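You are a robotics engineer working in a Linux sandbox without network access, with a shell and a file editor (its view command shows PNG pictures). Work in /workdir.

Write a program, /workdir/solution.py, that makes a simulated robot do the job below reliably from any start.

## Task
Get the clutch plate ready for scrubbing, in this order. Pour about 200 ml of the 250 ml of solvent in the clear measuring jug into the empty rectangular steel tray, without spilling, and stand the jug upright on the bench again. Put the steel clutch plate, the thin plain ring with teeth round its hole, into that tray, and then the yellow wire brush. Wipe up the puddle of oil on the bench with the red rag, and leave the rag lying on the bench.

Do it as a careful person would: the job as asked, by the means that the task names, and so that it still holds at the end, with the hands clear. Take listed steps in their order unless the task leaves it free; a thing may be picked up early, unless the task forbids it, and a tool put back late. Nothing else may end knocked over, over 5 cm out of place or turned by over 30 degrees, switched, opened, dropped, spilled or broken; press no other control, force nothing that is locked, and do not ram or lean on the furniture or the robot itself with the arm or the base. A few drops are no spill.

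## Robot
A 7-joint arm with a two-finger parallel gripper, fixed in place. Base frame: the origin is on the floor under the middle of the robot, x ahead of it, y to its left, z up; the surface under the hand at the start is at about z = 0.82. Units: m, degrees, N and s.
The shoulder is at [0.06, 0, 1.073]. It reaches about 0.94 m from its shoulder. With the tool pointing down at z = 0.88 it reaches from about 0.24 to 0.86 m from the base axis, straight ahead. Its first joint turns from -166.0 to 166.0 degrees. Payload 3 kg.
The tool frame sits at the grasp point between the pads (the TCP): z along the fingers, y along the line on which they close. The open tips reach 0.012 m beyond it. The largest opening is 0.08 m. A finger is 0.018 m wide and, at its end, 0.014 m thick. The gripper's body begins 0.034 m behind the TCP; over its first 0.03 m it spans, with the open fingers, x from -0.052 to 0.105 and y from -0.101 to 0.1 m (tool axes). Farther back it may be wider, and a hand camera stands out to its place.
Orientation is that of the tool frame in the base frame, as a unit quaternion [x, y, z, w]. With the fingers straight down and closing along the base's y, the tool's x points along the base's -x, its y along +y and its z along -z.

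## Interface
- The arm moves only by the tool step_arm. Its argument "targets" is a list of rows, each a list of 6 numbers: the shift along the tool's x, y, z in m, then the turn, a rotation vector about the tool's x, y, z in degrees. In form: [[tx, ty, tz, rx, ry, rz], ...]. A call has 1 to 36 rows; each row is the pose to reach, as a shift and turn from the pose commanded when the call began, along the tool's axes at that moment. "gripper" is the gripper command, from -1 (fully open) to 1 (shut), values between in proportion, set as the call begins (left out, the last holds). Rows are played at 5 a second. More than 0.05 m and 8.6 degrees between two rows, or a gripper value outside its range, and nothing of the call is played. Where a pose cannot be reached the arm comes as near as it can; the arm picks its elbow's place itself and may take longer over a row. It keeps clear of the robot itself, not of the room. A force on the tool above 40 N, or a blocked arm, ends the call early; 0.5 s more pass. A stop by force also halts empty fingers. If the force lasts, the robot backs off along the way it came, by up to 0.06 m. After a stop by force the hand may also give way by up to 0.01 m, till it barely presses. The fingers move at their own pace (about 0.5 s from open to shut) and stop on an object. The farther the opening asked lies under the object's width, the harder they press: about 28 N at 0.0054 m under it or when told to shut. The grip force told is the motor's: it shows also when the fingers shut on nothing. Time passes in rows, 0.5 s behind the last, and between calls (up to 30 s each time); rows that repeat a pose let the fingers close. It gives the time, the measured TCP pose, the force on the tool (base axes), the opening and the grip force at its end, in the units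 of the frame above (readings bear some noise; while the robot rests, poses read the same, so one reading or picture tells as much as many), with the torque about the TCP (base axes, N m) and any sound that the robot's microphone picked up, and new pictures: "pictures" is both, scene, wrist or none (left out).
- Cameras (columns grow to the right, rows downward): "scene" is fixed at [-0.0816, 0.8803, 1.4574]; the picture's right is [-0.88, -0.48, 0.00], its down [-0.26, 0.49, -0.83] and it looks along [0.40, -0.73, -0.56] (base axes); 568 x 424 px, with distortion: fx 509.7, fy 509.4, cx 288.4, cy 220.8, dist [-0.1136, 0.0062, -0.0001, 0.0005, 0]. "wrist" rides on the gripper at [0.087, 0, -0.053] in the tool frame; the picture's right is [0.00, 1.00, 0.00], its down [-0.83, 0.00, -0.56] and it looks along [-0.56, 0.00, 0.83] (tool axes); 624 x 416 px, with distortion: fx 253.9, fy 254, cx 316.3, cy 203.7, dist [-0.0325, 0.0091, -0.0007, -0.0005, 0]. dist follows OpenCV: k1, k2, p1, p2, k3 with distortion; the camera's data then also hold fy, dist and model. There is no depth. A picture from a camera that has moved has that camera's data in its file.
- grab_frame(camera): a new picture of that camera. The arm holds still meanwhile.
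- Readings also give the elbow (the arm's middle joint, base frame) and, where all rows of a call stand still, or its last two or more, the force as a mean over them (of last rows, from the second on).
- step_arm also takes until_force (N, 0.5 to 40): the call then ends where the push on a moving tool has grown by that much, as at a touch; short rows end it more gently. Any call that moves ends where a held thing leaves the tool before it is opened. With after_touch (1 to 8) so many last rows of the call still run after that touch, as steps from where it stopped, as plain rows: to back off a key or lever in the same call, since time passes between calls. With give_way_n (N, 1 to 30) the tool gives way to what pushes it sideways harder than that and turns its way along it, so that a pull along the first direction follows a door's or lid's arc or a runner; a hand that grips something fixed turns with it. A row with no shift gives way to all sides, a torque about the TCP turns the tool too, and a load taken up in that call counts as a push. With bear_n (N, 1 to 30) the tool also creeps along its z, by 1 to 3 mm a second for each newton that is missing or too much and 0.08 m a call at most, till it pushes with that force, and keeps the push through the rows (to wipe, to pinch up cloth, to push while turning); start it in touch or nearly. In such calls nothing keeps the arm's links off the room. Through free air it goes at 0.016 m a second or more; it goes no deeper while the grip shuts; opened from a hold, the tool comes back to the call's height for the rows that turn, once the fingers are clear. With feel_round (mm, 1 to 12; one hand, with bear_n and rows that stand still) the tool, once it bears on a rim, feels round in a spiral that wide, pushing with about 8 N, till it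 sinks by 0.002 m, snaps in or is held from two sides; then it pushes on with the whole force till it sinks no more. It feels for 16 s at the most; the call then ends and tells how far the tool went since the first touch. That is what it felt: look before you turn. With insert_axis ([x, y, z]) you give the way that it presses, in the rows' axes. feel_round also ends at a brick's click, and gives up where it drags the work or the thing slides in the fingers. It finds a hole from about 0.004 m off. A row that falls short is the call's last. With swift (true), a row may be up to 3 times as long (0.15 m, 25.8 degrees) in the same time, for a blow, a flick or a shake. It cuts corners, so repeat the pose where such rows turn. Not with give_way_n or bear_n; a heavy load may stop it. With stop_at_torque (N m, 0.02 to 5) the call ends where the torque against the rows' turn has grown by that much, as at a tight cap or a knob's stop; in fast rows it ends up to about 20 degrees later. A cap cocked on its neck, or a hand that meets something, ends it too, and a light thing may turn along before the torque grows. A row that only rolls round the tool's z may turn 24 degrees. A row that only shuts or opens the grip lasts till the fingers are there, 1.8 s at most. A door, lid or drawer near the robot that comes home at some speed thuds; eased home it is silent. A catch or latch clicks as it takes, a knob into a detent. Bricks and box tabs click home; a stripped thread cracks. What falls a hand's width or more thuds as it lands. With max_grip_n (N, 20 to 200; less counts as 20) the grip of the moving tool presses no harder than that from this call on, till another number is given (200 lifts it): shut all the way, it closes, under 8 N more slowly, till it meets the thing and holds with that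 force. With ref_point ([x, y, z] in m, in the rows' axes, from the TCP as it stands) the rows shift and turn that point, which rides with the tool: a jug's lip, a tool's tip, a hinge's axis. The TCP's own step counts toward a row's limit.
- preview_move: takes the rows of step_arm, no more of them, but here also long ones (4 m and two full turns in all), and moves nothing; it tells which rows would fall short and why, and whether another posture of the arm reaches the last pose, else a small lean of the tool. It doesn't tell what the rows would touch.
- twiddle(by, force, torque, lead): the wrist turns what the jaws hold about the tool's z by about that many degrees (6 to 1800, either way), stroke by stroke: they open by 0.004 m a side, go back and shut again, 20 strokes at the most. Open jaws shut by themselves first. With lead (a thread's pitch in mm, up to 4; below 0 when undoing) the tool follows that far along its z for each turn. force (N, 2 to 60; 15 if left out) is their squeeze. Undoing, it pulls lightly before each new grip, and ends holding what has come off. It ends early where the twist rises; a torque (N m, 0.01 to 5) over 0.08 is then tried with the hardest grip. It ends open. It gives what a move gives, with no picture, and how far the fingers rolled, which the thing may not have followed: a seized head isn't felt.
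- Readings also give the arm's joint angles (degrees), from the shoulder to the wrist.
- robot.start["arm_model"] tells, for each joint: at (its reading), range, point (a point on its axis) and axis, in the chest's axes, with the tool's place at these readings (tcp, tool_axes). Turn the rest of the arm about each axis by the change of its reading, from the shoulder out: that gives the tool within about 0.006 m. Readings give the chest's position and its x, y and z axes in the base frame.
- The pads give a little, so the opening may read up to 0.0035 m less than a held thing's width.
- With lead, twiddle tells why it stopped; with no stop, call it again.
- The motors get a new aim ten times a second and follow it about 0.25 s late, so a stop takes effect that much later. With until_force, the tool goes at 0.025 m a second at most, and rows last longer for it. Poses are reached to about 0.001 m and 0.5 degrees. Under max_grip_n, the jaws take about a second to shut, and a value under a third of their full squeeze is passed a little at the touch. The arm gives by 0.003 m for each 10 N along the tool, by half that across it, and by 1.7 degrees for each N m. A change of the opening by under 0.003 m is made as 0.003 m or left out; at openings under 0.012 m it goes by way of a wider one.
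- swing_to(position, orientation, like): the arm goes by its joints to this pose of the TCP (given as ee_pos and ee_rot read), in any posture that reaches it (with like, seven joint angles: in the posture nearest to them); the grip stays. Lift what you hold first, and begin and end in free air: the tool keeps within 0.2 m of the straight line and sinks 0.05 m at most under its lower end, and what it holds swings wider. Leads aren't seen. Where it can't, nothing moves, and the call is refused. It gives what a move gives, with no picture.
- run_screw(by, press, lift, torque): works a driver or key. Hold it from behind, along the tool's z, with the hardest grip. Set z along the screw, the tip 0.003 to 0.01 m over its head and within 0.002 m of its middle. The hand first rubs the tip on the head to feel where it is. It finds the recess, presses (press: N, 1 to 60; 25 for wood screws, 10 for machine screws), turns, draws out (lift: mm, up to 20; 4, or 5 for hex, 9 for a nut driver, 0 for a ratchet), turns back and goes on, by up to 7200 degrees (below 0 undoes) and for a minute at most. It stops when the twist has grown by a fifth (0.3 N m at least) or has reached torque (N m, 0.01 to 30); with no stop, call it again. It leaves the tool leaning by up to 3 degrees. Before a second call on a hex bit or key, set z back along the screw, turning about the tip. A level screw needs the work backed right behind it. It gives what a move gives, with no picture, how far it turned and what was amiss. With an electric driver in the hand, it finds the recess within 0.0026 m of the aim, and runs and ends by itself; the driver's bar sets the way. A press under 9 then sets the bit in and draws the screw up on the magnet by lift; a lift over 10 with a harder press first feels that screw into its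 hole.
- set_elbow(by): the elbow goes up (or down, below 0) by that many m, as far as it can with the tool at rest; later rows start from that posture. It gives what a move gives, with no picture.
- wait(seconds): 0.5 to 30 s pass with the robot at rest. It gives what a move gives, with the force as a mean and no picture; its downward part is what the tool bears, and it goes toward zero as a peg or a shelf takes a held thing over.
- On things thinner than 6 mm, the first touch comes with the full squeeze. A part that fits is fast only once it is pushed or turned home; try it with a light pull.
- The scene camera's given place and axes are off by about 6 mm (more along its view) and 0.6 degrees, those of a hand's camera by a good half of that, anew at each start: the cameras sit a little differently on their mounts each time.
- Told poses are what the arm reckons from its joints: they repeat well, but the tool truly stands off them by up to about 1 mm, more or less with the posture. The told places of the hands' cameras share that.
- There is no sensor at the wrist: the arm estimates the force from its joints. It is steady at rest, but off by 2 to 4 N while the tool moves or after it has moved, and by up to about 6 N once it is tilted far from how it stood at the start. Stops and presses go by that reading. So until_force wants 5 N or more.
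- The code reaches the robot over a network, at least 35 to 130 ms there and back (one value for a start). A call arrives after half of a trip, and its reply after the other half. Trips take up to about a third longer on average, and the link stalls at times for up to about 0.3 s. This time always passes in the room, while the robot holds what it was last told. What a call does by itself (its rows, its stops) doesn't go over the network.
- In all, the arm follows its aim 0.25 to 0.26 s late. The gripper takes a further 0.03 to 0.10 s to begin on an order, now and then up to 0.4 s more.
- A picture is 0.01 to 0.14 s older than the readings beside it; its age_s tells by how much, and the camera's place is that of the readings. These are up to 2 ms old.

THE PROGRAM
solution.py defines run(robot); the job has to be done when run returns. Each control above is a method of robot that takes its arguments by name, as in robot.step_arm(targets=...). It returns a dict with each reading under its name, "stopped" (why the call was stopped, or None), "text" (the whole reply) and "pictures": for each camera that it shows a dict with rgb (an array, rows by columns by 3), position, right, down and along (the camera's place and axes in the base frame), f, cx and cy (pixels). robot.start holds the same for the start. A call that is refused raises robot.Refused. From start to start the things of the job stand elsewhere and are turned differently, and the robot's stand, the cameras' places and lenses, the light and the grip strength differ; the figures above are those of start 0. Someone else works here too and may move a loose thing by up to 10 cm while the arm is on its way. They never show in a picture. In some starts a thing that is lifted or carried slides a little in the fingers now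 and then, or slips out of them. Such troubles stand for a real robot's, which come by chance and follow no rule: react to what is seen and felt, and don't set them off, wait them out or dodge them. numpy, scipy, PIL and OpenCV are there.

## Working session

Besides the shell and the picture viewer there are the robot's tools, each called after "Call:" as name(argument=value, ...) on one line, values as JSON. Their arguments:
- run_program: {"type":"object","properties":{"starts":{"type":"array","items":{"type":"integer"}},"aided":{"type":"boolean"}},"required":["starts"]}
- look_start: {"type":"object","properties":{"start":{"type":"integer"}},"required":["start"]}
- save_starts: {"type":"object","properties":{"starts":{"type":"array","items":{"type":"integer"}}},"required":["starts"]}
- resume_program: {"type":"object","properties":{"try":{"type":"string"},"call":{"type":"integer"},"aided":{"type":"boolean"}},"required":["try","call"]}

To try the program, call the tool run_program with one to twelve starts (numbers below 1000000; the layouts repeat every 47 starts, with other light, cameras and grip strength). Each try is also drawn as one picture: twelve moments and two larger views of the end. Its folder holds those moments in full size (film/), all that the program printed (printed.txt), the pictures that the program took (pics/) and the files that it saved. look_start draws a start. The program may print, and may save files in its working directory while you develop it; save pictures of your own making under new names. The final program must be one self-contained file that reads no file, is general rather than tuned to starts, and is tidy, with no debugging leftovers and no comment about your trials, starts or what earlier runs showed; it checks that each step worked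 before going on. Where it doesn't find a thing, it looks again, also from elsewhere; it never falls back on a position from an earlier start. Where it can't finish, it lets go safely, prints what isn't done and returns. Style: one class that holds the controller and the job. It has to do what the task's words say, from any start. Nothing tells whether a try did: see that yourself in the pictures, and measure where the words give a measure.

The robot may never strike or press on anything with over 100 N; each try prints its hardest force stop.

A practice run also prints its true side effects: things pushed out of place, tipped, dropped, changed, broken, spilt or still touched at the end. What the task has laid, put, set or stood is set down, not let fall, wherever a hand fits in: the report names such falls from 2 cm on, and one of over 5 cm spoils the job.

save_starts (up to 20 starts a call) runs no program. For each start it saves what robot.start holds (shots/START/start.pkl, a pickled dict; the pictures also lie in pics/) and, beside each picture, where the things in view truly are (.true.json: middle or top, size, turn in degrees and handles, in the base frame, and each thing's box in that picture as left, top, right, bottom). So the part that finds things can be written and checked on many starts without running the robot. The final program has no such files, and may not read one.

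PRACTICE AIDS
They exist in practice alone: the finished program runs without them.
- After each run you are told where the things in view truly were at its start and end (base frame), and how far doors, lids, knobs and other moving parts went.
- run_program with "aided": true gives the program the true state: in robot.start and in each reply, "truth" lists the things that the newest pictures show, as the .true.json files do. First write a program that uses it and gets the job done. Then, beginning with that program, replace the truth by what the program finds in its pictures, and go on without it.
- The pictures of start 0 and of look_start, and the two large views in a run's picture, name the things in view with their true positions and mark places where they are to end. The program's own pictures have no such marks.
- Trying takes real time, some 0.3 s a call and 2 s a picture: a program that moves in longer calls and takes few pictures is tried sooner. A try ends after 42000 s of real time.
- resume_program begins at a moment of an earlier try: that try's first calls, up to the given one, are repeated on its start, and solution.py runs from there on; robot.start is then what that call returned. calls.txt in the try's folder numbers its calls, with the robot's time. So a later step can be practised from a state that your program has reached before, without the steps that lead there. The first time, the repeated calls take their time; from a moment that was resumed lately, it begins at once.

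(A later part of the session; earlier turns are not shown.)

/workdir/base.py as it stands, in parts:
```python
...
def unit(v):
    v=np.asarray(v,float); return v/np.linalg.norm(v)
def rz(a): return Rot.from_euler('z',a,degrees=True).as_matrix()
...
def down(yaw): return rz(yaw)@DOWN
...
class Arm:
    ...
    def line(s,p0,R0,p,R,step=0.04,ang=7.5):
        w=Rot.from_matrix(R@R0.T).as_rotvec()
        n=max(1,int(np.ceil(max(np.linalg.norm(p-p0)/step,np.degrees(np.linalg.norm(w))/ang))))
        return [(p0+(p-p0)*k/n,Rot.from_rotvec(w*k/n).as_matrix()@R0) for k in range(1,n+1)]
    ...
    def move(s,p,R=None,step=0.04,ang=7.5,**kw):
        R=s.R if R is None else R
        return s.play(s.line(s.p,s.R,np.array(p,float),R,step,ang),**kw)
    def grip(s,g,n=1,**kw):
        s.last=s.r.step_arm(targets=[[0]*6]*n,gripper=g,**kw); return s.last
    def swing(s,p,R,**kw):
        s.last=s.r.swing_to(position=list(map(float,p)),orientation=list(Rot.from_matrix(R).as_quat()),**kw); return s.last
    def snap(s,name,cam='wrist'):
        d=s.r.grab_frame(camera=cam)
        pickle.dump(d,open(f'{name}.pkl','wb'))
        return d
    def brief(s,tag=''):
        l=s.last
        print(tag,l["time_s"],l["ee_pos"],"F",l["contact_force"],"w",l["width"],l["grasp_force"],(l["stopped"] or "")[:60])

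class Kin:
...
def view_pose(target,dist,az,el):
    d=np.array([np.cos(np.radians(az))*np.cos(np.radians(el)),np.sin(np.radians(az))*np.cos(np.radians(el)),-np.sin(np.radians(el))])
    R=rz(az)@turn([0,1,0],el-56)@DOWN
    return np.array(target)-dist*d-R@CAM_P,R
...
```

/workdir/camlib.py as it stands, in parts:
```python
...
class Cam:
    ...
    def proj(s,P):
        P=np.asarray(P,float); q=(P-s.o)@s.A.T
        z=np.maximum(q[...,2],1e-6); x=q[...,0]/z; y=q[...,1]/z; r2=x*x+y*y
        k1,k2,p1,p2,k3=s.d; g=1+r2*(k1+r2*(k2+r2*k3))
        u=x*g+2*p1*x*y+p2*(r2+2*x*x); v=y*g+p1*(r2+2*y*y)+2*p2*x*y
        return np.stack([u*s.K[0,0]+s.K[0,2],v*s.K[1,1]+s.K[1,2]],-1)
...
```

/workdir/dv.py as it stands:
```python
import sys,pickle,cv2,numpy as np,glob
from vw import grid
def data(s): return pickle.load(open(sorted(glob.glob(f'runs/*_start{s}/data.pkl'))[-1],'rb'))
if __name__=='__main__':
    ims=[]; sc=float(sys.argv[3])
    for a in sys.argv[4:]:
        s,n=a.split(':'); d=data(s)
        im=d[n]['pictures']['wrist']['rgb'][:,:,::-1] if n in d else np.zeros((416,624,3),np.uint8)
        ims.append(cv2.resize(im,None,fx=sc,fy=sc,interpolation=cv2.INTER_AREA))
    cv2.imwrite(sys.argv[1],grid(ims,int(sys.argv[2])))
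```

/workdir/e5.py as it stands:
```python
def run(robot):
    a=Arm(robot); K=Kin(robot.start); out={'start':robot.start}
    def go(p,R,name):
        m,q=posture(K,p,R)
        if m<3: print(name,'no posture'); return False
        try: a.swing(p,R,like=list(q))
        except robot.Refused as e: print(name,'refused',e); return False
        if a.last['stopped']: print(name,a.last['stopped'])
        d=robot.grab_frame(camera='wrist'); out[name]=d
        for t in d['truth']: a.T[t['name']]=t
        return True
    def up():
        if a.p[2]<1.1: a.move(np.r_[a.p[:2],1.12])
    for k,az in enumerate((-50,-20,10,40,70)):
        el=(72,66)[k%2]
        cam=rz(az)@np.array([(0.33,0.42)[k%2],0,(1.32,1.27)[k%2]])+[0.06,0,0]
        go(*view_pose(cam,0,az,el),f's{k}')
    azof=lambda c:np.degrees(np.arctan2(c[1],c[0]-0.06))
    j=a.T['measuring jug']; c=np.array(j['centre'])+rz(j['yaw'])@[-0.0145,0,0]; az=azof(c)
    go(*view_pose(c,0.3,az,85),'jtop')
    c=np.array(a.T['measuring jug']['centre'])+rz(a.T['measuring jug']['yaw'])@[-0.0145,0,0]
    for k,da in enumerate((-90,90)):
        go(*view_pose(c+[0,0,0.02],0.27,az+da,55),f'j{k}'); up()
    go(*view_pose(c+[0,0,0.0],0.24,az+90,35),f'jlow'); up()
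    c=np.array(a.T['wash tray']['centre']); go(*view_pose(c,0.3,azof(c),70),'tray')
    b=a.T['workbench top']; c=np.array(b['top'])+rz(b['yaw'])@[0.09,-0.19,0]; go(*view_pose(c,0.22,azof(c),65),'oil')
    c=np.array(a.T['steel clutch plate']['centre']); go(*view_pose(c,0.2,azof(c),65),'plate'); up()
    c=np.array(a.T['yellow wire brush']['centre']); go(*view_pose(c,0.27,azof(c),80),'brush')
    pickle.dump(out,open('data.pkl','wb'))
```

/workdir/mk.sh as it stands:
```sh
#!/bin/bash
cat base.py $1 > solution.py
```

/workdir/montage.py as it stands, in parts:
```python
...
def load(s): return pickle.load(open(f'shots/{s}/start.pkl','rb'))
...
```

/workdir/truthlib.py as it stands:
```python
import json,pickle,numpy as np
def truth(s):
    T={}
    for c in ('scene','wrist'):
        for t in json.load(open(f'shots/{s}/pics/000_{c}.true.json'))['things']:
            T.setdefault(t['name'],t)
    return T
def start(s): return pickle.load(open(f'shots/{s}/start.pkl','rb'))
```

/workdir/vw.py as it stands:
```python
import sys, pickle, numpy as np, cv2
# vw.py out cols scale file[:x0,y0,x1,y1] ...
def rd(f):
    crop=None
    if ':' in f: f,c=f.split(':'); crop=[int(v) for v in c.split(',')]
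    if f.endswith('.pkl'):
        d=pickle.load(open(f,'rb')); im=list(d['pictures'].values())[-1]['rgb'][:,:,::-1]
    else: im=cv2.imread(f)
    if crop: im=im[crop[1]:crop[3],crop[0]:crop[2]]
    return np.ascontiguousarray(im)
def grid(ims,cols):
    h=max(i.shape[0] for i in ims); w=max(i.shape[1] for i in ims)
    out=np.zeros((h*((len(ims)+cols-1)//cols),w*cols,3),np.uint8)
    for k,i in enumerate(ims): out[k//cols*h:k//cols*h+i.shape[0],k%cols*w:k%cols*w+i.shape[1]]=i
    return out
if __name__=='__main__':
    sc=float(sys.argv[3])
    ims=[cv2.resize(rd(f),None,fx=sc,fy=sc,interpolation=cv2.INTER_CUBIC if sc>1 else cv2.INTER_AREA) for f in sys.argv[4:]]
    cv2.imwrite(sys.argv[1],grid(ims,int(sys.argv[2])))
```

```bash
cd /workdir
cat > cal.py <<'E'
from camlib import *
from dv import data
from scipy.optimize import least_squares
from scipy.spatial.transform import Rotation as Rot
import time
BENCH=0.82
class View(Cam):
    def __init__(s,p):
        super().__init__(p); s.o0=s.o.copy(); s.A0=s.A.copy()
    def adjust(s,th):
        s.o=s.o0+th[:3]@s.A0; s.A=Rot.from_rotvec(th[3:6]).as_matrix()@s.A0
    def valid(s,P):
        uv=s.proj(P); u,v=uv[...,0],uv[...,1]; h,w=s.rgb.shape[:2]
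        z=(P-s.o)@s.A[2]
        du=abs(u-w/2)
        hand=(v>255)&(du>70)&(du<160+(v-255)*0.9)|(v>h-35)
        return (z>0.05)&(u>2)&(u<w-3)&(v>2)&(v<h-3)&~hand
def gridpts(c,res,nx,ny,z):
    x=c[0]+(np.arange(nx)-nx/2)*res; y=c[1]+(np.arange(ny)-ny/2)*res
    return np.stack([*np.meshgrid(x,y),np.full((ny,nx),z)],-1)
def warp(v,G,img=None):
    m=v.proj(G).astype(np.float32); return cv2.remap(v.rgb if img is None else img,m[...,0],m[...,1],cv2.INTER_LINEAR)
def calibrate(views,verbose=False):
    res=0.0015; G=gridpts((0.5,0.05),res,700,1100,BENCH)
    tex=[];ok=[]
    for v in views:
        im=warp(v,G).astype(np.float32)+4; g=np.log(im.sum(2)); 
        hp=cv2.GaussianBlur(g,(0,0),1.0)-cv2.GaussianBlur(g,(0,0),6)
        tex.append(np.clip(128+hp*700,0,255).astype(np.uint8))
        near=np.linalg.norm(G-v.o,axis=-1)<0.8
        warm=cv2.GaussianBlur(np.log(im[...,0]/im[...,2]),(0,0),2)
        m=v.valid(G)&near&(warm>0.22)
        ok.append(cv2.erode(m.astype(np.uint8),np.ones((21,21))))
    M=[]
    for i in range(len(views)):
        for j in range(i+1,len(views)):
            a=cv2.goodFeaturesToTrack(tex[i],120,0.01,12,mask=ok[i]&ok[j],blockSize=11)
            if a is None: continue
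            b,s1,_=cv2.calcOpticalFlowPyrLK(tex[i],tex[j],a,None,winSize=(21,21),maxLevel=2)
            a=a[:,0]; b=b[:,0]
            ncc=np.array([np.corrcoef(cv2.getRectSubPix(tex[i],(21,21),tuple(p)).ravel(),cv2.getRectSubPix(tex[j],(21,21),tuple(q)).ravel())[0,1] for p,q in zip(a,np.clip(b,0,[699,1099]).astype(np.float32))])
            good=(s1[:,0]>0)&(ncc>0.75)&(np.linalg.norm(a-b,axis=1)<9)
            if good.sum()<3: continue
            P=lambda k:np.c_[G[0,0,:2]+k[good]*res,np.full(good.sum(),BENCH)]
            M.append((i,j,(P(a)-views[i].o)@views[i].A.T,(P(b)-views[j].o)@views[j].A.T))
    sig=np.array([0.003]*3+[np.radians(0.35)]*3)
    def hit(v,r):
        d=r@v.A; return (v.o+d*((BENCH-v.o[2])/d[:,2])[:,None])[:,:2]
    def f(x):
        for v in views: v.adjust(x*sig)
        return np.concatenate([(hit(views[i],a)-hit(views[j],b)).ravel()/0.0005 for i,j,a,b in M]+[x])
    r0=f(np.zeros(6)); s=least_squares(f,np.zeros(6),loss='cauchy',f_scale=1.5); r=f(s.x)
    if verbose: print(len(r)//2,'med before %.2f after %.2f mm'%(np.median(abs(r0))*.5,np.median(abs(r))*.5),np.round(s.x[:3]*3,1),np.round(s.x[3:]*.35,2),'sd',np.round(np.sqrt(np.diag(np.linalg.inv(s.jac.T@s.jac)))*[3,3,3,.35,.35,.35],2))
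    return s.x*sig
STARTS=[2,5,6,0,47,3,4,11,17,18,21,30,33,46,42]
if __name__=='__main__':
    TH={}
    for s in STARTS:
        d=data(s); t=time.time()
        calibrate([View(d[f's{k}']['pictures']['wrist']) for k in range(5)],True)
        TH[s]=calibrate([View(d[k]['pictures']['wrist']) for k in d if k!='start'],True)
    pickle.dump(TH,open('th.pkl','wb'))
E
python3 cal.py 2>&1 | grep -v -i "warn\|stddev"
```

```text
714 med before 2.92 after 0.39 mm [ 3.5 -9.4 -0.3] [0.23 0.11 0.05] sd [0.37 0.56 0.44 0.01 0.02 0.06]
3893 med before 2.86 after 0.43 mm [ 4.  -2.7 -7.1] [0.33 0.08 0.16] sd [0.03 0.03 0.02 0.   0.   0.  ]
319 med before 5.38 after 0.50 mm [-0.7  3.8  7.9] [ 0.14  0.23 -0.43] sd [0.56 0.68 0.52 0.02 0.03 0.08]
1984 med before 4.06 after 0.60 mm [1.6 4.3 6.2] [ 0.24  0.09 -0.03] sd [0.05 0.05 0.03 0.   0.   0.  ]
631 med before 3.98 after 0.32 mm [-3.6 -1.6 -6. ] [ 0.23  0.25 -0.05] sd [0.42 0.56 0.46 0.02 0.02 0.06]
2959 med before 3.98 after 0.42 mm [-5.2 -2.6 -6.5] [ 0.34  0.31 -0.24] sd [0.04 0.04 0.02 0.   0.   0.  ]
801 med before 2.21 after 0.49 mm [ 0.8  2.2 -0.4] [ 0.21 -0.27  0.57] sd [0.13 0.23 0.1  0.01 0.01 0.01]
3688 med before 1.87 after 0.46 mm [-0.5  0.8 -0.2] [ 0.28 -0.23  0.42] sd [0.03 0.03 0.02 0.   0.   0.  ]
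833 med before 3.27 after 0.39 mm [-4.1  4.  -0.9] [-0.25  0.03  0.27] sd [0.12 0.22 0.08 0.01 0.01 0.01]
3609 med before 3.24 after 0.40 mm [-5.2  2.7 -0.7] [-0.16  0.    0.2 ] sd [0.03 0.03 0.02 0.   0.   0.  ]
669 med before 1.12 after 0.33 mm [-2.   3.1 -3.6] [ 0.15 -0.21 -0.01] sd [0.13 0.23 0.1  0.01 0.01 0.01]
3310 med before 1.55 after 0.44 mm [-3.   1.3 -3. ] [ 0.24 -0.18 -0.14] sd [0.03 0.03 0.02 0.   0.   0.  ]
780 med before 2.79 after 0.49 mm [1.5 0.1 1.1] [0.37 0.16 0.28] sd [0.13 0.25 0.1  0.01 0.01 0.01]
3164 med before 2.09 after 0.62 mm [ 0.2 -2.4  3.4] [0.25 0.24 0.11] sd [0.03 0.04 0.02 0.   0.   0.  ]
599 med before 3.67 after 0.59 mm [-0.2  0.9  4.7] [ 0.35  0.53 -0.07] sd [0.18 0.3  0.12 0.02 0.01 0.02]
2560 med before 3.67 after 0.47 mm [0.1 3.3 4.7] [0.31 0.29 0.08] sd [0.04 0.04 0.02 0.   0.   0.  ]
836 med before 3.72 after 0.29 mm [0.5 1.  4.1] [-0.1  -0.23 -0.19] sd [0.1  0.19 0.08 0.01 0.01 0.01]
3622 med before 2.68 after 0.36 mm [ 0.4 -0.9  4.7] [-0.01 -0.27 -0.16] sd [0.03 0.03 0.02 0.   0.   0.  ]
836 med before 2.95 after 0.34 mm [4.8 0.4 2. ] [ 0.11 -0.2   0.35] sd [0.1  0.19 0.08 0.01 0.01 0.01]
3950 med before 2.33 after 0.42 mm [ 2.9 -0.8  2.8] [ 0.13 -0.17  0.15] sd [0.03 0.03 0.01 0.   0.   0.  ]
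843 med before 2.10 after 0.56 mm [ 6.2  8.8 -2.8] [-0.32 -0.3   0.47] sd [0.14 0.27 0.1  0.01 0.01 0.01]
4227 med before 2.14 after 0.95 mm [ 0.6  5.  -1.5] [-0.27 -0.1  -0.23] sd [0.04 0.04 0.02 0.   0.   0.  ]
750 med before 2.71 after 0.34 mm [ 3.3 -2.7 -4.9] [0.22 0.06 0.04] sd [0.12 0.21 0.09 0.01 0.01 0.01]
3602 med before 2.95 after 0.45 mm [ 2.6 -4.  -4.4] [ 0.25  0.05 -0.01] sd [0.03 0.03 0.02 0.   0.   0.  ]
786 med before 3.10 after 0.56 mm [-4.2  0.1  4. ] [ 0.19 -0.08 -0.41] sd [0.14 0.26 0.1  0.01 0.01 0.01]
4296 med before 2.62 after 0.67 mm [-4.1 -0.7  3.4] [ 0.32 -0.17 -0.29] sd [0.03 0.03 0.02 0.   0.   0.  ]
788 med before 1.94 after 0.39 mm [ 2.4  7.8 -0.3] [-0.19  0.23 -0.21] sd [0.12 0.24 0.09 0.01 0.01 0.01]
3112 med before 1.65 after 0.46 mm [1.4 1.7 1.8] [ 0.03  0.16 -0.22] sd [0.03 0.03 0.02 0.   0.   0.  ]
741 med before 2.04 after 0.29 mm [-0.6  1.6 -6.2] [ 0.2  -0.17  0.21] sd [0.12 0.22 0.08 0.01 0.01 0.01]
3831 med before 2.28 after 0.35 mm [-1.4  1.2 -5.8] [ 0.23 -0.18  0.15] sd [0.03 0.03 0.02 0.   0.   0.  ]
```

```bash
cd /workdir; python3 - <<'E' 2>&1 | grep -v -i "warn\|stddev"
import cal, re
src=open('cal.py').read().split('STARTS=')[0].replace("    sig=np","    return M\n    sig=np")
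exec(src)
np.set_printoptions(precision=2,suppress=True,linewidth=160)
for s in (0,21,4,47):
    d=data(s); names=[k for k in d if k!='start']
    V=[View(d[k]['pictures']['wrist']) for k in names]; M=calibrate(V)
    def hit(v,r,x,k):
        r=r/r[:,2:]; r2=(r[:,:2]**2).sum(1,keepdims=True)
        r=np.c_[r[:,:2]*(1+x[6]*.01+x[7]*.01*r2)+x[8:10]*.01,r[:,2]]
        d=r@v.A; return (v.o+d*((BENCH+x[10]*.001-v.o[2])/d[:,2])[:,None])[:,:2]
    sig=np.array([0.003]*3+[np.radians(0.35)]*3)
    for mode in ('base','intr','perview'):
        def f(x):
            y=x.copy()
            if mode!='intr': y[6:11]=0
            for k,v in enumerate(V):
                v.adjust(y[:6]*sig+(x[11+6*k:17+6*k]*np.array([.0007]*3+[np.radians(.1)]*3) if mode=='perview' else 0))
            return np.concatenate([(hit(V[i],a,y,i)-hit(V[j],b,y,j)).ravel()/0.0005 for i,j,a,b in M]+[x])
        r=least_squares(f,np.zeros(11+(6*len(V) if mode=='perview' else 0)),loss='cauchy',f_scale=1.5,max_nfev=25)
        print(s,mode,'%.2f'%(np.median(abs(f(r.x)))*.5),r.x[:3]*3,r.x[3:6]*.35,r.x[6:11])
    if s in(21,4):
        for k,n in enumerate(names): print('   ',n,d[n]['pictures']['wrist']['age_s'],r.x[11+6*k:14+6*k]*.7,r.x[14+6*k:17+6*k]*.1)
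E
```

```text
0 base 0.46 [-0.53  0.76 -0.22] [ 0.28 -0.23  0.42] [0. 0. 0. 0. 0.]
0 intr 0.44 [-0.74  1.3  -1.19] [ 0.2  -0.21  0.41] [-0.04  0.    0.07  0.14  0.93]
0 perview 0.07 [ 134.37 -197.31  236.61] [ 0.14 -0.06  0.2 ] [-0.  0. -0.  0. -0.]
21 base 0.95 [ 0.62  5.   -1.51] [-0.27 -0.1  -0.23] [0. 0. 0. 0. 0.]
21 intr 0.85 [-0.56  5.31 -3.26] [-0.3   0.01 -0.23] [-0.26 -0.02  0.56  0.1   0.93]
21 perview 0.20 [  54.13 -125.51  143.34] [-0.35 -0.52  1.51] [-0. -0. -0.  0. -0.]
    s0 0.113 [  86.1  -113.45   35.23] [-0.    0.1   0.28]
    s1 0.086 [  74.45 -100.83   -2.49] [-0.01  0.13  0.  ]
    s2 0.095 [27.69 -0.73 74.34] [ 0.   -0.    0.12]
    s3 0.091 [-34.99 -32.21  28.27] [-0.04 -0.15  0.03]
    s4 0.09 [-104.83    9.8    77.29] [-0.1  -0.34  0.23]
    jtop 0.113 [-100.89   31.94   31.52] [0.02 0.28 0.13]
    j0 0.102 [-145.41  139.11   55.19] [-0.01 -0.01 -0.06]
    j1 0.093 [37.24 60.91 -0.08] [ 0.5  -0.39 -0.17]
    jlow 0.116 [ 36.81  69.54 -44.33] [ 0.42 -0.76 -0.63]
    tray 0.087 [-31.08 -20.79 -35.57] [-0.03 -0.07 -0.08]
    oil 0.116 [ 10.7   -0.01 -94.6 ] [-0.03 -0.07 -0.12]
    plate 0.116 [  50.61  -63.1  -134.43] [ 0.01  0.07 -0.14]
    brush 0.114 [-40.12  59.38 -19.56] [0.05 0.29 0.11]
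4 base 0.62 [ 0.16 -2.41  3.39] [0.25 0.24 0.11] [0. 0. 0. 0. 0.]
4 intr 0.54 [ 0.15 -1.27  1.16] [0.12 0.23 0.1 ] [-0.06 -0.13 -0.01  0.19  1.81]
4 perview 0.20 [ 0.36 -2.53  3.98] [0.1  0.28 0.08] [ 0.  0. -0.  0. -0.]
    s0 0.117 [-0.28  0.52 -1.25] [0.07 0.05 0.06]
    s1 0.123 [ 2.19 -1.05 -2.12] [0.09 0.34 0.08]
    s2 0.11 [0.95 0.44 0.06] [0.01 0.18 0.14]
    s3 0.101 [0.91 0.33 0.46] [-0.2   0.16 -0.02]
    s4 0.124 [-0.52  1.53  0.66] [-0.16 -0.14 -0.05]
    jtop 0.098 [-0.39  0.13  0.55] [-0.08  0.01  0.01]
    j0 0.1 [-1.5  -0.14  0.91] [ 0.17  0.06 -0.06]
    j1 0.12 [0.38 0.32 0.68] [ 0.09 -0.18 -0.12]
    jlow 0.103 [ 0.62 -0.54 -0.14] [ 0.16 -0.14 -0.14]
    tray 0.102 [-0.23 -0.59 -0.06] [-0.1  -0.06  0.08]
    oil 0.116 [-0.44 -1.09 -0.63] [ 0.05 -0.04  0.02]
    plate 0.103 [ 0.27 -1.09 -1.01] [-0.04  0.15  0.01]
    brush 0.103 [-0.43  0.65 -0.1 ] [-0.13 -0.06 -0.02]
47 base 0.40 [-5.23  2.65 -0.65] [-0.16  0.    0.2 ] [0. 0. 0. 0. 0.]
47 intr 0.34 [-5.71  3.07 -0.88] [-0.32  0.05  0.2 ] [0.12 0.04 0.2  0.36 0.98]
47 perview 0.19 [-3.98  2.03  0.88] [-0.29  0.06  0.28] [0. 0. 0. 0. 0.]
```

```bash
cd /workdir; cat > unw.py <<'E'
from cal import *
from vw import grid
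TH=pickle.load(open('th.pkl','rb'))
def views(s,names=None):
    d=data(s); out={}
    for k in d:
        if k=='start' or (names and k not in names): continue
        v=View(d[k]['pictures']['wrist']); v.adjust(TH[s]); out[k]=v
    return out
def tru(s):
    d=data(s); T={}
    for k in d:
        for t in d[k]['truth']: T[t['name']]=t
    return T
def jugpose(s):
    j=tru(s)['measuring jug']; a=np.radians(j['yaw']); return np.array(j['centre'][:2])-0.0145*np.array([np.cos(a),np.sin(a)]),a+np.pi
def unwrap(v,c,a0=None,zres=0.0004):
    if a0 is None: a0=np.arctan2(*(v.o[:2]-c)[::-1])-np.pi/2
    a=a0+np.radians(np.arange(0,360,0.6)); z=np.arange(0.155,-0.012,-zres)
    r=(0.0465+0.081*z)[:,None]
    G=np.stack([c[0]+r*np.cos(a),c[1]+r*np.sin(a),0.82+z[:,None]+0*a],-1)
    m=v.proj(G).astype(np.float32); return cv2.remap(v.rgb,m[...,0],m[...,1],cv2.INTER_CUBIC),z
if __name__=='__main__':
    ims=[]
    for s,n in [(0,'jlow'),(47,'jlow'),(3,'jlow'),(3,'j0'),(17,'jlow'),(42,'jlow')]:
        v=views(s,[n])[n]; c,a=jugpose(s); im,z=unwrap(v,c)
        im=np.clip((im-im.mean((0,1)))*2+128,0,255).astype(np.uint8)
        for h in range(0,151,10):
            y=int(round((0.155-h/1000)/0.0004))
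            for x in range(0,600,75): cv2.line(im,(x,y),(x+(8 if h%50==0 else 3),y),(0,255,0),1)
        cv2.putText(im,f'{s} {n}',(250,20),0,.6,(255,255,0),1); ims.append(im[:,:,::-1])
    cv2.imwrite('tmp/a.png',grid(ims,2))
E
python3 unw.py
```

```text
(no output)
```

View /workdir/tmp/a.png

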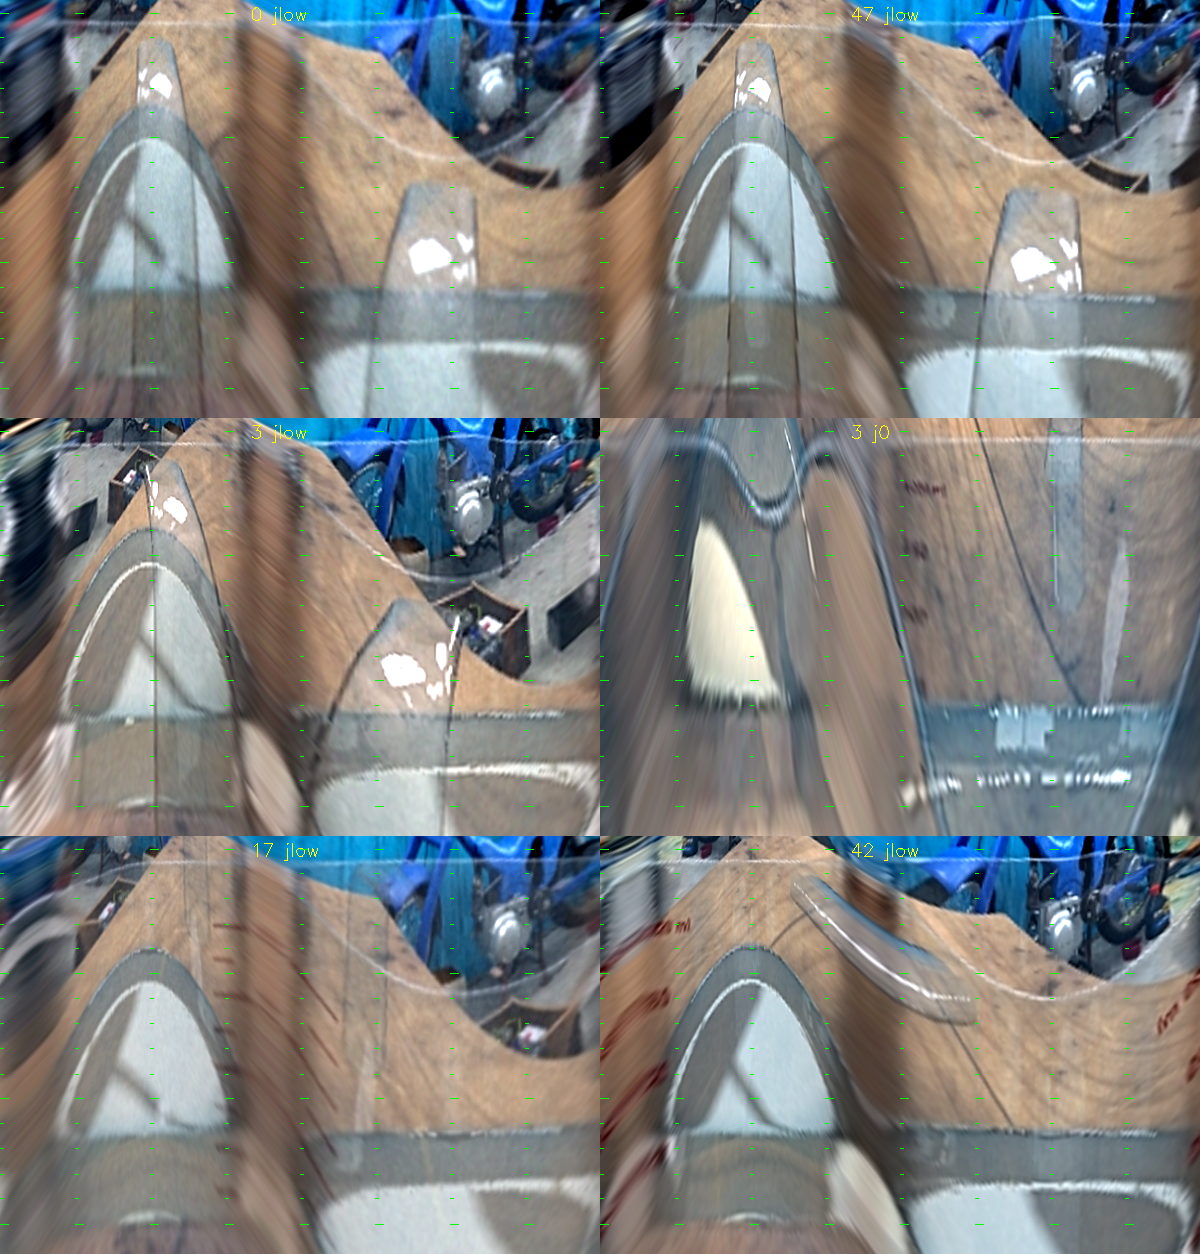

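```bash
cd /workdir; cat > col.py <<'E'
from unw import *
def logc(rgb):
    L=np.log(cv2.GaussianBlur(rgb.astype(np.float32),(0,0),0.7)+6)
    return np.dstack([L[...,0]-L[...,1],L[...,1]-L[...,2],L.mean(2)])
def woodref(f):
    m=(f[...,0]>0.08)&(f[...,0]<0.5)&(f[...,1]>0.12)&(f[...,1]<0.6)&(f[...,2]>4.0)
    return np.median(f[m],0)
if __name__=='__main__':
    np.set_printoptions(precision=2,suppress=True,linewidth=200)
    for s in STARTS:
        V=views(s); T=tru(s); b=T['workbench top']; a=np.radians(b['yaw']); Rb=np.array([[np.cos(a),-np.sin(a)],[np.sin(a),np.cos(a)]])
        W=np.array([woodref(logc(v.rgb)) for v in V.values()])
        v=V['s2']; f=logc(v.rgb)-woodref(logc(v.rgb))
        def at(v,P,r):
            f=logc(v.rgb)-woodref(logc(v.rgb))
            G=gridpts(P,r/4,9,9,P[2]); return np.median(warp(v,G,f.astype(np.float32)).reshape(-1,3),0)
        oil=np.r_[np.array(b['top'][:2])+Rb@[0.11,-0.19],0.82]
        jc,_=jugpose(s); pl=np.array(T['steel clutch plate']['centre'])
        print('%2d'%s,'wood',W.mean(0),W.std(0),'rag',at(v,T['red rag']['centre'],.04),'brush',at(V['brush'],np.array(T['yellow wire brush']['centre'])+[0,0,.006],.003),'oil',at(V['oil'],oil,.012),'liq',at(V['s3'],np.r_[jc,.858],.03),'plate',at(V['plate'],pl+[.04,0,0],.006))
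    ims=[]
    for s in (5,21,4):
        V=views(s); G=gridpts((0.6,0.2),0.0025,400,440,0.82); F=[]
        for k in range(5):
            v=V[f's{k}']; f=logc(v.rgb); f=warp(v,G,(f-woodref(f)).astype(np.float32)); f[~v.valid(G)|(np.linalg.norm(G-v.o,axis=-1)>0.9)]=np.nan; F.append(f)
        m=np.nan_to_num(np.nanmedian(F,0))
        for c in range(3): ims.append(cv2.applyColorMap(np.clip(128+m[...,c]*(500,400,200)[c],0,255).astype(np.uint8),cv2.COLORMAP_TURBO))
    cv2.imwrite('tmp/a.png',grid(ims,3))
E
python3 col.py 2>&1 | grep -v -i "warn\|nanmed"
```

```text
 2 wood [0.21 0.2  4.88] [0.01 0.01 0.07] rag [ 0.71 -0.1  -0.51] brush [-0.04  0.99  0.03] oil [-0.    0.14 -0.58] liq [-0.13 -0.12  0.01] plate [-0.11 -0.12 -0.35]
 5 wood [0.16 0.22 4.74] [0.01 0.01 0.06] rag [ 0.7  -0.1  -0.54] brush [-0.05  1.05  0.03] oil [ 0.01  0.17 -0.54] liq [-0.13 -0.11  0.05] plate [-0.1  -0.11 -0.32]
 6 wood [0.24 0.27 4.82] [0.01 0.01 0.07] rag [ 0.67 -0.07 -0.55] brush [-0.1   0.66  0.23] oil [ 0.01  0.16 -0.54] liq [-0.17 -0.13  0.59] plate [-0.11 -0.13 -0.36]
 0 wood [0.19 0.23 4.85] [0.01 0.01 0.08] rag [ 0.7  -0.1  -0.47] brush [-0.06  0.76  0.07] oil [ 0.    0.14 -0.58] liq [-0.2  -0.21  0.32] plate [-0.11 -0.12 -0.32]
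47 wood [0.18 0.2  4.81] [0.01 0.01 0.06] rag [ 0.71 -0.1  -0.53] brush [-0.09  0.58  0.23] oil [-0.    0.14 -0.59] liq [-0.22 -0.22  0.39] plate [-0.11 -0.11 -0.36]
 3 wood [0.29 0.28 4.76] [0.01 0.01 0.08] rag [ 0.73 -0.08 -0.57] brush [-0.07  0.63  0.19] oil [ 0.    0.15 -0.6 ] liq [0. 0. 0.] plate [-0.11 -0.11 -0.4 ]
 4 wood [0.11 0.19 4.77] [0.01 0.01 0.07] rag [ 0.71 -0.11 -0.53] brush [-0.06  0.73  0.04] oil [-0.02  0.08 -0.58] liq [-0.17 -0.16  0.27] plate [-0.1  -0.11 -0.34]
11 wood [0.22 0.23 4.83] [0.01 0.01 0.09] rag [ 0.72 -0.08 -0.61] brush [-0.08  0.74  0.22] oil [ 0.01  0.18 -0.54] liq [0. 0. 0.] plate [-0.12 -0.13 -0.34]
17 wood [0.25 0.24 4.67] [0.01 0.01 0.07] rag [ 0.71 -0.09 -0.55] brush [-0.04  1.03  0.12] oil [ 0.    0.15 -0.57] liq [-0.2 -0.2  0.4] plate [-0.11 -0.11 -0.33]
18 wood [0.24 0.26 4.71] [0.01 0.02 0.06] rag [ 0.71 -0.09 -0.57] brush [-0.06  0.76  0.21] oil [-0.    0.15 -0.58] liq [-0.14 -0.13 -0.03] plate [-0.09 -0.1  -0.33]
21 wood [0.25 0.25 4.84] [0.01 0.02 0.07] rag [ 0.71 -0.09 -0.51] brush [-0.05  0.79  0.05] oil [ 0.    0.13 -0.56] liq [-0.22 -0.22  0.38] plate [-0.11 -0.11 -0.33]
30 wood [0.27 0.27 4.91] [0.01 0.02 0.04] rag [ 0.72 -0.09 -0.51] brush [-0.05  0.87  0.06] oil [-0.    0.12 -0.53] liq [0. 0. 0.] plate [-0.09 -0.11 -0.3 ]
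33 wood [0.24 0.26 4.84] [0.01 0.01 0.07] rag [ 0.71 -0.09 -0.56] brush [-0.05  0.77  0.1 ] oil [-0.01  0.09 -0.54] liq [0. 0. 0.] plate [-0.11 -0.1  -0.37]
46 wood [0.22 0.25 4.78] [0.01 0.02 0.06] rag [ 0.71 -0.09 -0.53] brush [-0.07  0.75  0.19] oil [ 0.01  0.16 -0.59] liq [-0.14 -0.13 -0.04] plate [-0.11 -0.11 -0.33]
42 wood [0.25 0.24 4.74] [0.01 0.01 0.06] rag [ 0.74 -0.08 -0.63] brush [-0.07  0.86  0.13] oil [ 0.    0.16 -0.56] liq [-0.13 -0.13 -0.  ] plate [-0.11 -0.12 -0.32]
```

View /workdir/tmp/a.png

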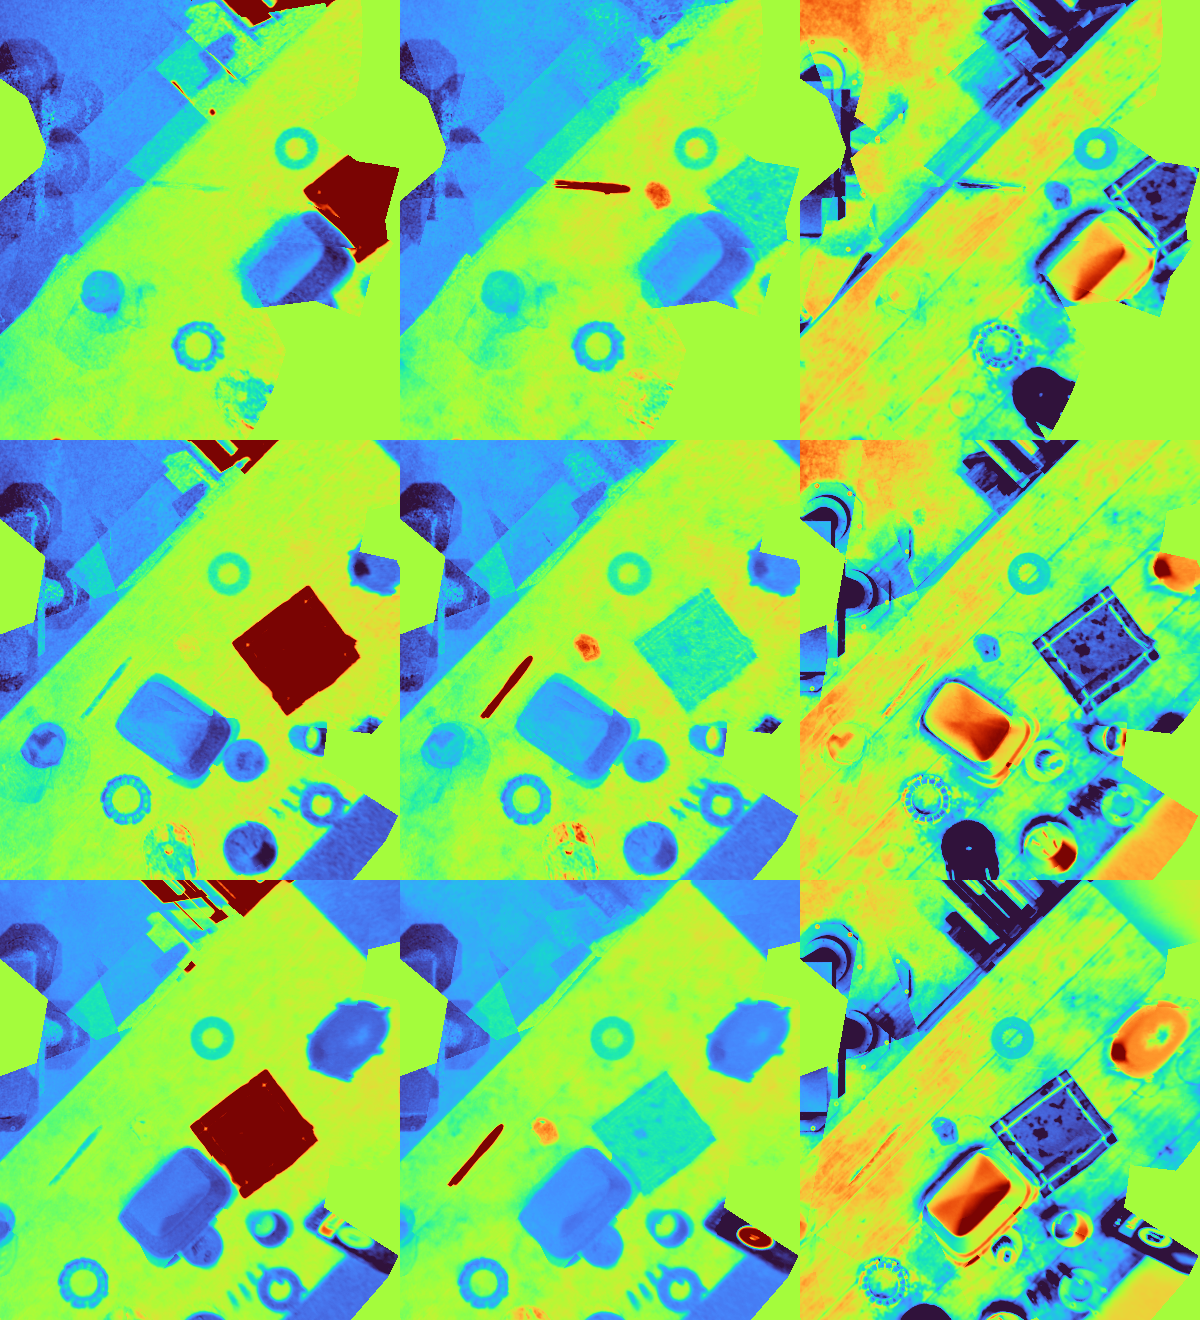

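```bash
cd /workdir
cat > e6.py <<'E'
def op(w): return 1-2*w/0.08
def run(robot):
    a=Arm(robot); K=Kin(robot.start)
    def tr(n):
        for t in a.snap('x','scene')['truth']:
            if t['name']==n: return t
    t=tr('red rag'); C=np.array(t['corners']); c=C[np.argmin(np.hypot(C[:,0],C[:,1]))]
    p=c+unit(np.array(t['centre'])-c)*0.13; p[2]=0.833; R=down(0)
    a.move(p+[0,0,0.1],R); a.move(p+[0,0,0.01],R,step=0.02)
    a.move(p-[0,0,0.008],R,step=0.002,until_force=6); a.brief('touch')
    a.grip(-1,3,bear_n=12); a.grip(1,3,bear_n=12); a.brief('pinch')
    a.move(p+[0,0,0.02],R,step=0.005); a.brief('lift');a.grip(1,3); a.brief('lift'); a.snap('lift')
    oil=np.array([0.537,0.126,0.835]); U=rz(-45)[:,0]; V=rz(-45)[:,1]; R=down(45)
    a.move(oil+0.14*U-0.03*V+[0,0,0.03],R,step=0.015); a.brief('mid'); a.snap('mid_s','scene')
    a.move(oil+0.06*U+[0,0,0.01],R,step=0.015); a.snap('pre'); a.snap('pre_s','scene')
    a.move(oil+0.06*U-[0,0,0.01],R,step=0.002,until_force=6); a.brief('touch')
    z=a.p[2]; oil[2]=z
    a.move(oil-0.06*U,R,step=0.01,bear_n=8); a.brief('stroke'); a.snap('w1')
    a.move(oil-0.14*U-0.05*V+[0,0,0.06],R,step=0.02); a.snap('w1_s','scene')
    a.move(oil-0.06*U-0.02*V+[0,0,0.01],R,step=0.02); a.move(a.p-[0,0,0.02],R,step=0.002,until_force=6); a.brief('touch')
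    for dv,du in ((-0.02,0.06),(0.02,0.06),(0.02,-0.06),(0,-0.06),(0,0.06)):
        a.move(np.r_[(oil+du*U+dv*V)[:2],a.p[2]],R,step=0.01,bear_n=8); a.brief('stroke')
    a.move(oil+0.2*U-0.03*V+[0,0,0.03],R,step=0.015); a.snap('w2_s','scene')
    a.move(oil+0.2*U-0.03*V+[0,0,0.005],R,step=0.015); a.grip(-1,3); a.move(a.p+[0,0,0.15])
    a.swing(*view_pose(oil,0.25,15,70)); a.snap('end'); a.snap('end_s','scene')
E
./mk.sh e6.py
```

```text
(no output)
```

Call:
run_program(starts=[3], aided=true)

```text
start 3: the program ran to its end; ended at 55 s after 34 calls; force stops 0; side effects: none; picture: runs/011_start3/film.png
truly, at the start (base frame, m): measuring jug middle [0.159, 0.374, 0.892], turned -4.0 degrees; wash tray middle [0.587, 0.29, 0.847], turned 135.0 degrees; workbench top top [0.593, 0.338, 0.82], turned -45.0 degrees; steel clutch plate middle [0.737, -0.115, 0.821], turned 2.0 degrees; yellow wire brush middle [0.376, 0.141, 0.826], turned 59.0 degrees; red rag middle [0.806, 0.142, 0.823], its own corners [[0.833, -0.022, 0.821], [0.963, 0.157, 0.821], [0.778, 0.302, 0.821], [0.642, 0.122, 0.821]], 99% lying open
truly, at the end (base frame, m): measuring jug middle [0.159, 0.374, 0.892], turned -4.0 degrees; wash tray middle [0.587, 0.29, 0.847], turned 135.0 degrees; workbench top top [0.593, 0.338, 0.82], turned -45.0 degrees; steel clutch plate middle [0.737, -0.115, 0.821], turned 2.0 degrees; yellow wire brush middle [0.358, 0.15, 0.827], turned 60.0 degrees; red rag middle [0.635, -0.032, 0.828], its own corners [[0.678, -0.135, 0.821], [0.739, -0.037, 0.821], [0.573, 0.075, 0.821], [0.574, -0.063, 0.821]], 42% lying open; clutch hub middle [0.67, 0.416, 0.837], turned 45.0 degrees; oil dish middle [0.812, 0.359, 0.838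], turned 45.0 degrees; friction disc middle [0.38, 0.508, 0.828], turned 71.0 degrees; friction disc middle [0.378, 0.51, 0.825], turned 58.0 degrees
touch 6.6 [0.7713, 0.1384, 0.834] F [-0.1, 0.3, 0.7] w 0.0801 0.0 stopped in row 8: the force on the tool changed by as much a
pinch 13.8 [0.7729, 0.1379, 0.8338] F [-2.4, -1.0, 13.0] w 0.0066 3.6 
lift 15.2 [0.7692, 0.1381, 0.8452] F [-0.4, 0.2, -0.7] w 0.0018 34.0 
lift 16.4 [0.7694, 0.1376, 0.8451] F [-1.0, 0.9, -1.1] w 0.0018 33.7 
mid 20.1 [0.6136, 0.0065, 0.8655] F [0.7, 0.9, -0.6] w 0.0018 33.4 
touch 24.4 [0.5803, 0.084, 0.8356] F [-0.8, 1.3, 2.3] w 0.0018 33.1 stopped in row 8: the force on the tool changed by as much a
stroke 27.6 [0.4957, 0.1667, 0.835] F [2.0, -2.2, 5.6] w 0.0018 33.6 
touch 33.2 [0.481, 0.1553, 0.8391] F [0.9, 1.3, 2.6] w 0.0018 34.1 stopped in row 7: the force on the tool changed by as much a
stroke 36.6 [0.5647, 0.069, 0.8366] F [-1.1, 2.6, 6.3] w 0.0021 33.6 
stroke 38.2 [0.5936, 0.0962, 0.8363] F [-1.9, -2.1, 8.4] w 0.0021 33.8 
stroke 41.4 [0.511, 0.1837, 0.8364] F [1.9, -2.6, 9.4] w 0.0018 33.8 
stroke 42.6 [0.4941, 0.1703, 0.8365] F [2.7, 2.8, 9.0] w 0.0021 33.5 
stroke 45.9 [0.5773, 0.0825, 0.8363] F [-3.2, 2.1, 10.1] w 0.0021 34.0
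```

```bash
cd /workdir; d=runs/011_start3; python3 vw.py tmp/a.png 3 0.7 $d/{lift,mid_s,pre,pre_s,w1,w1_s,w2_s,end,end_s}.pkl
```

```text
(no output)
```

View /workdir/tmp/a.png

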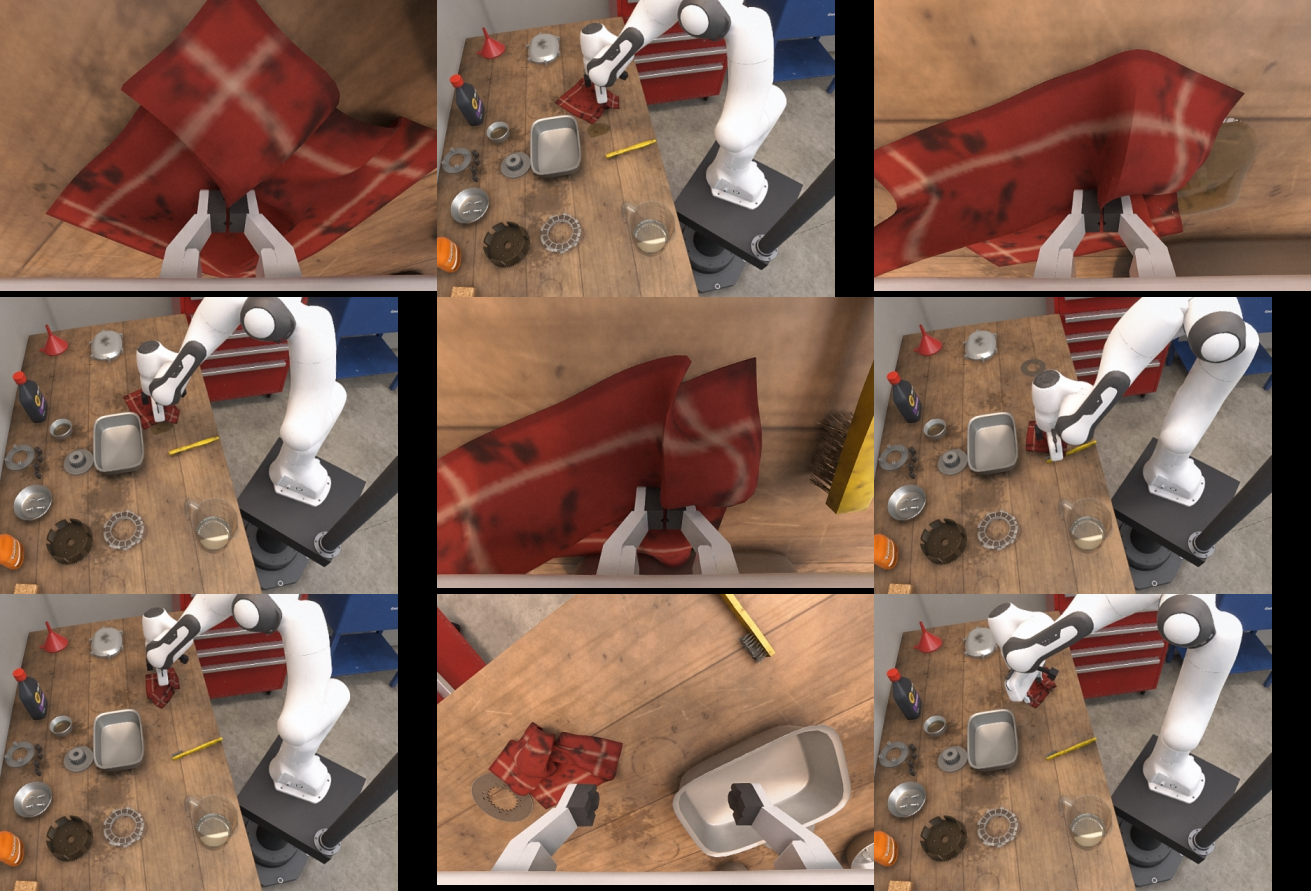

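```bash
cd /workdir
d=runs/006_start0; python3 vw.py tmp/a.png 3 2 $d/{grip,lift,p40,p55,p65,after}.pkl:206,110,426,416
```

```text
(no output)
```

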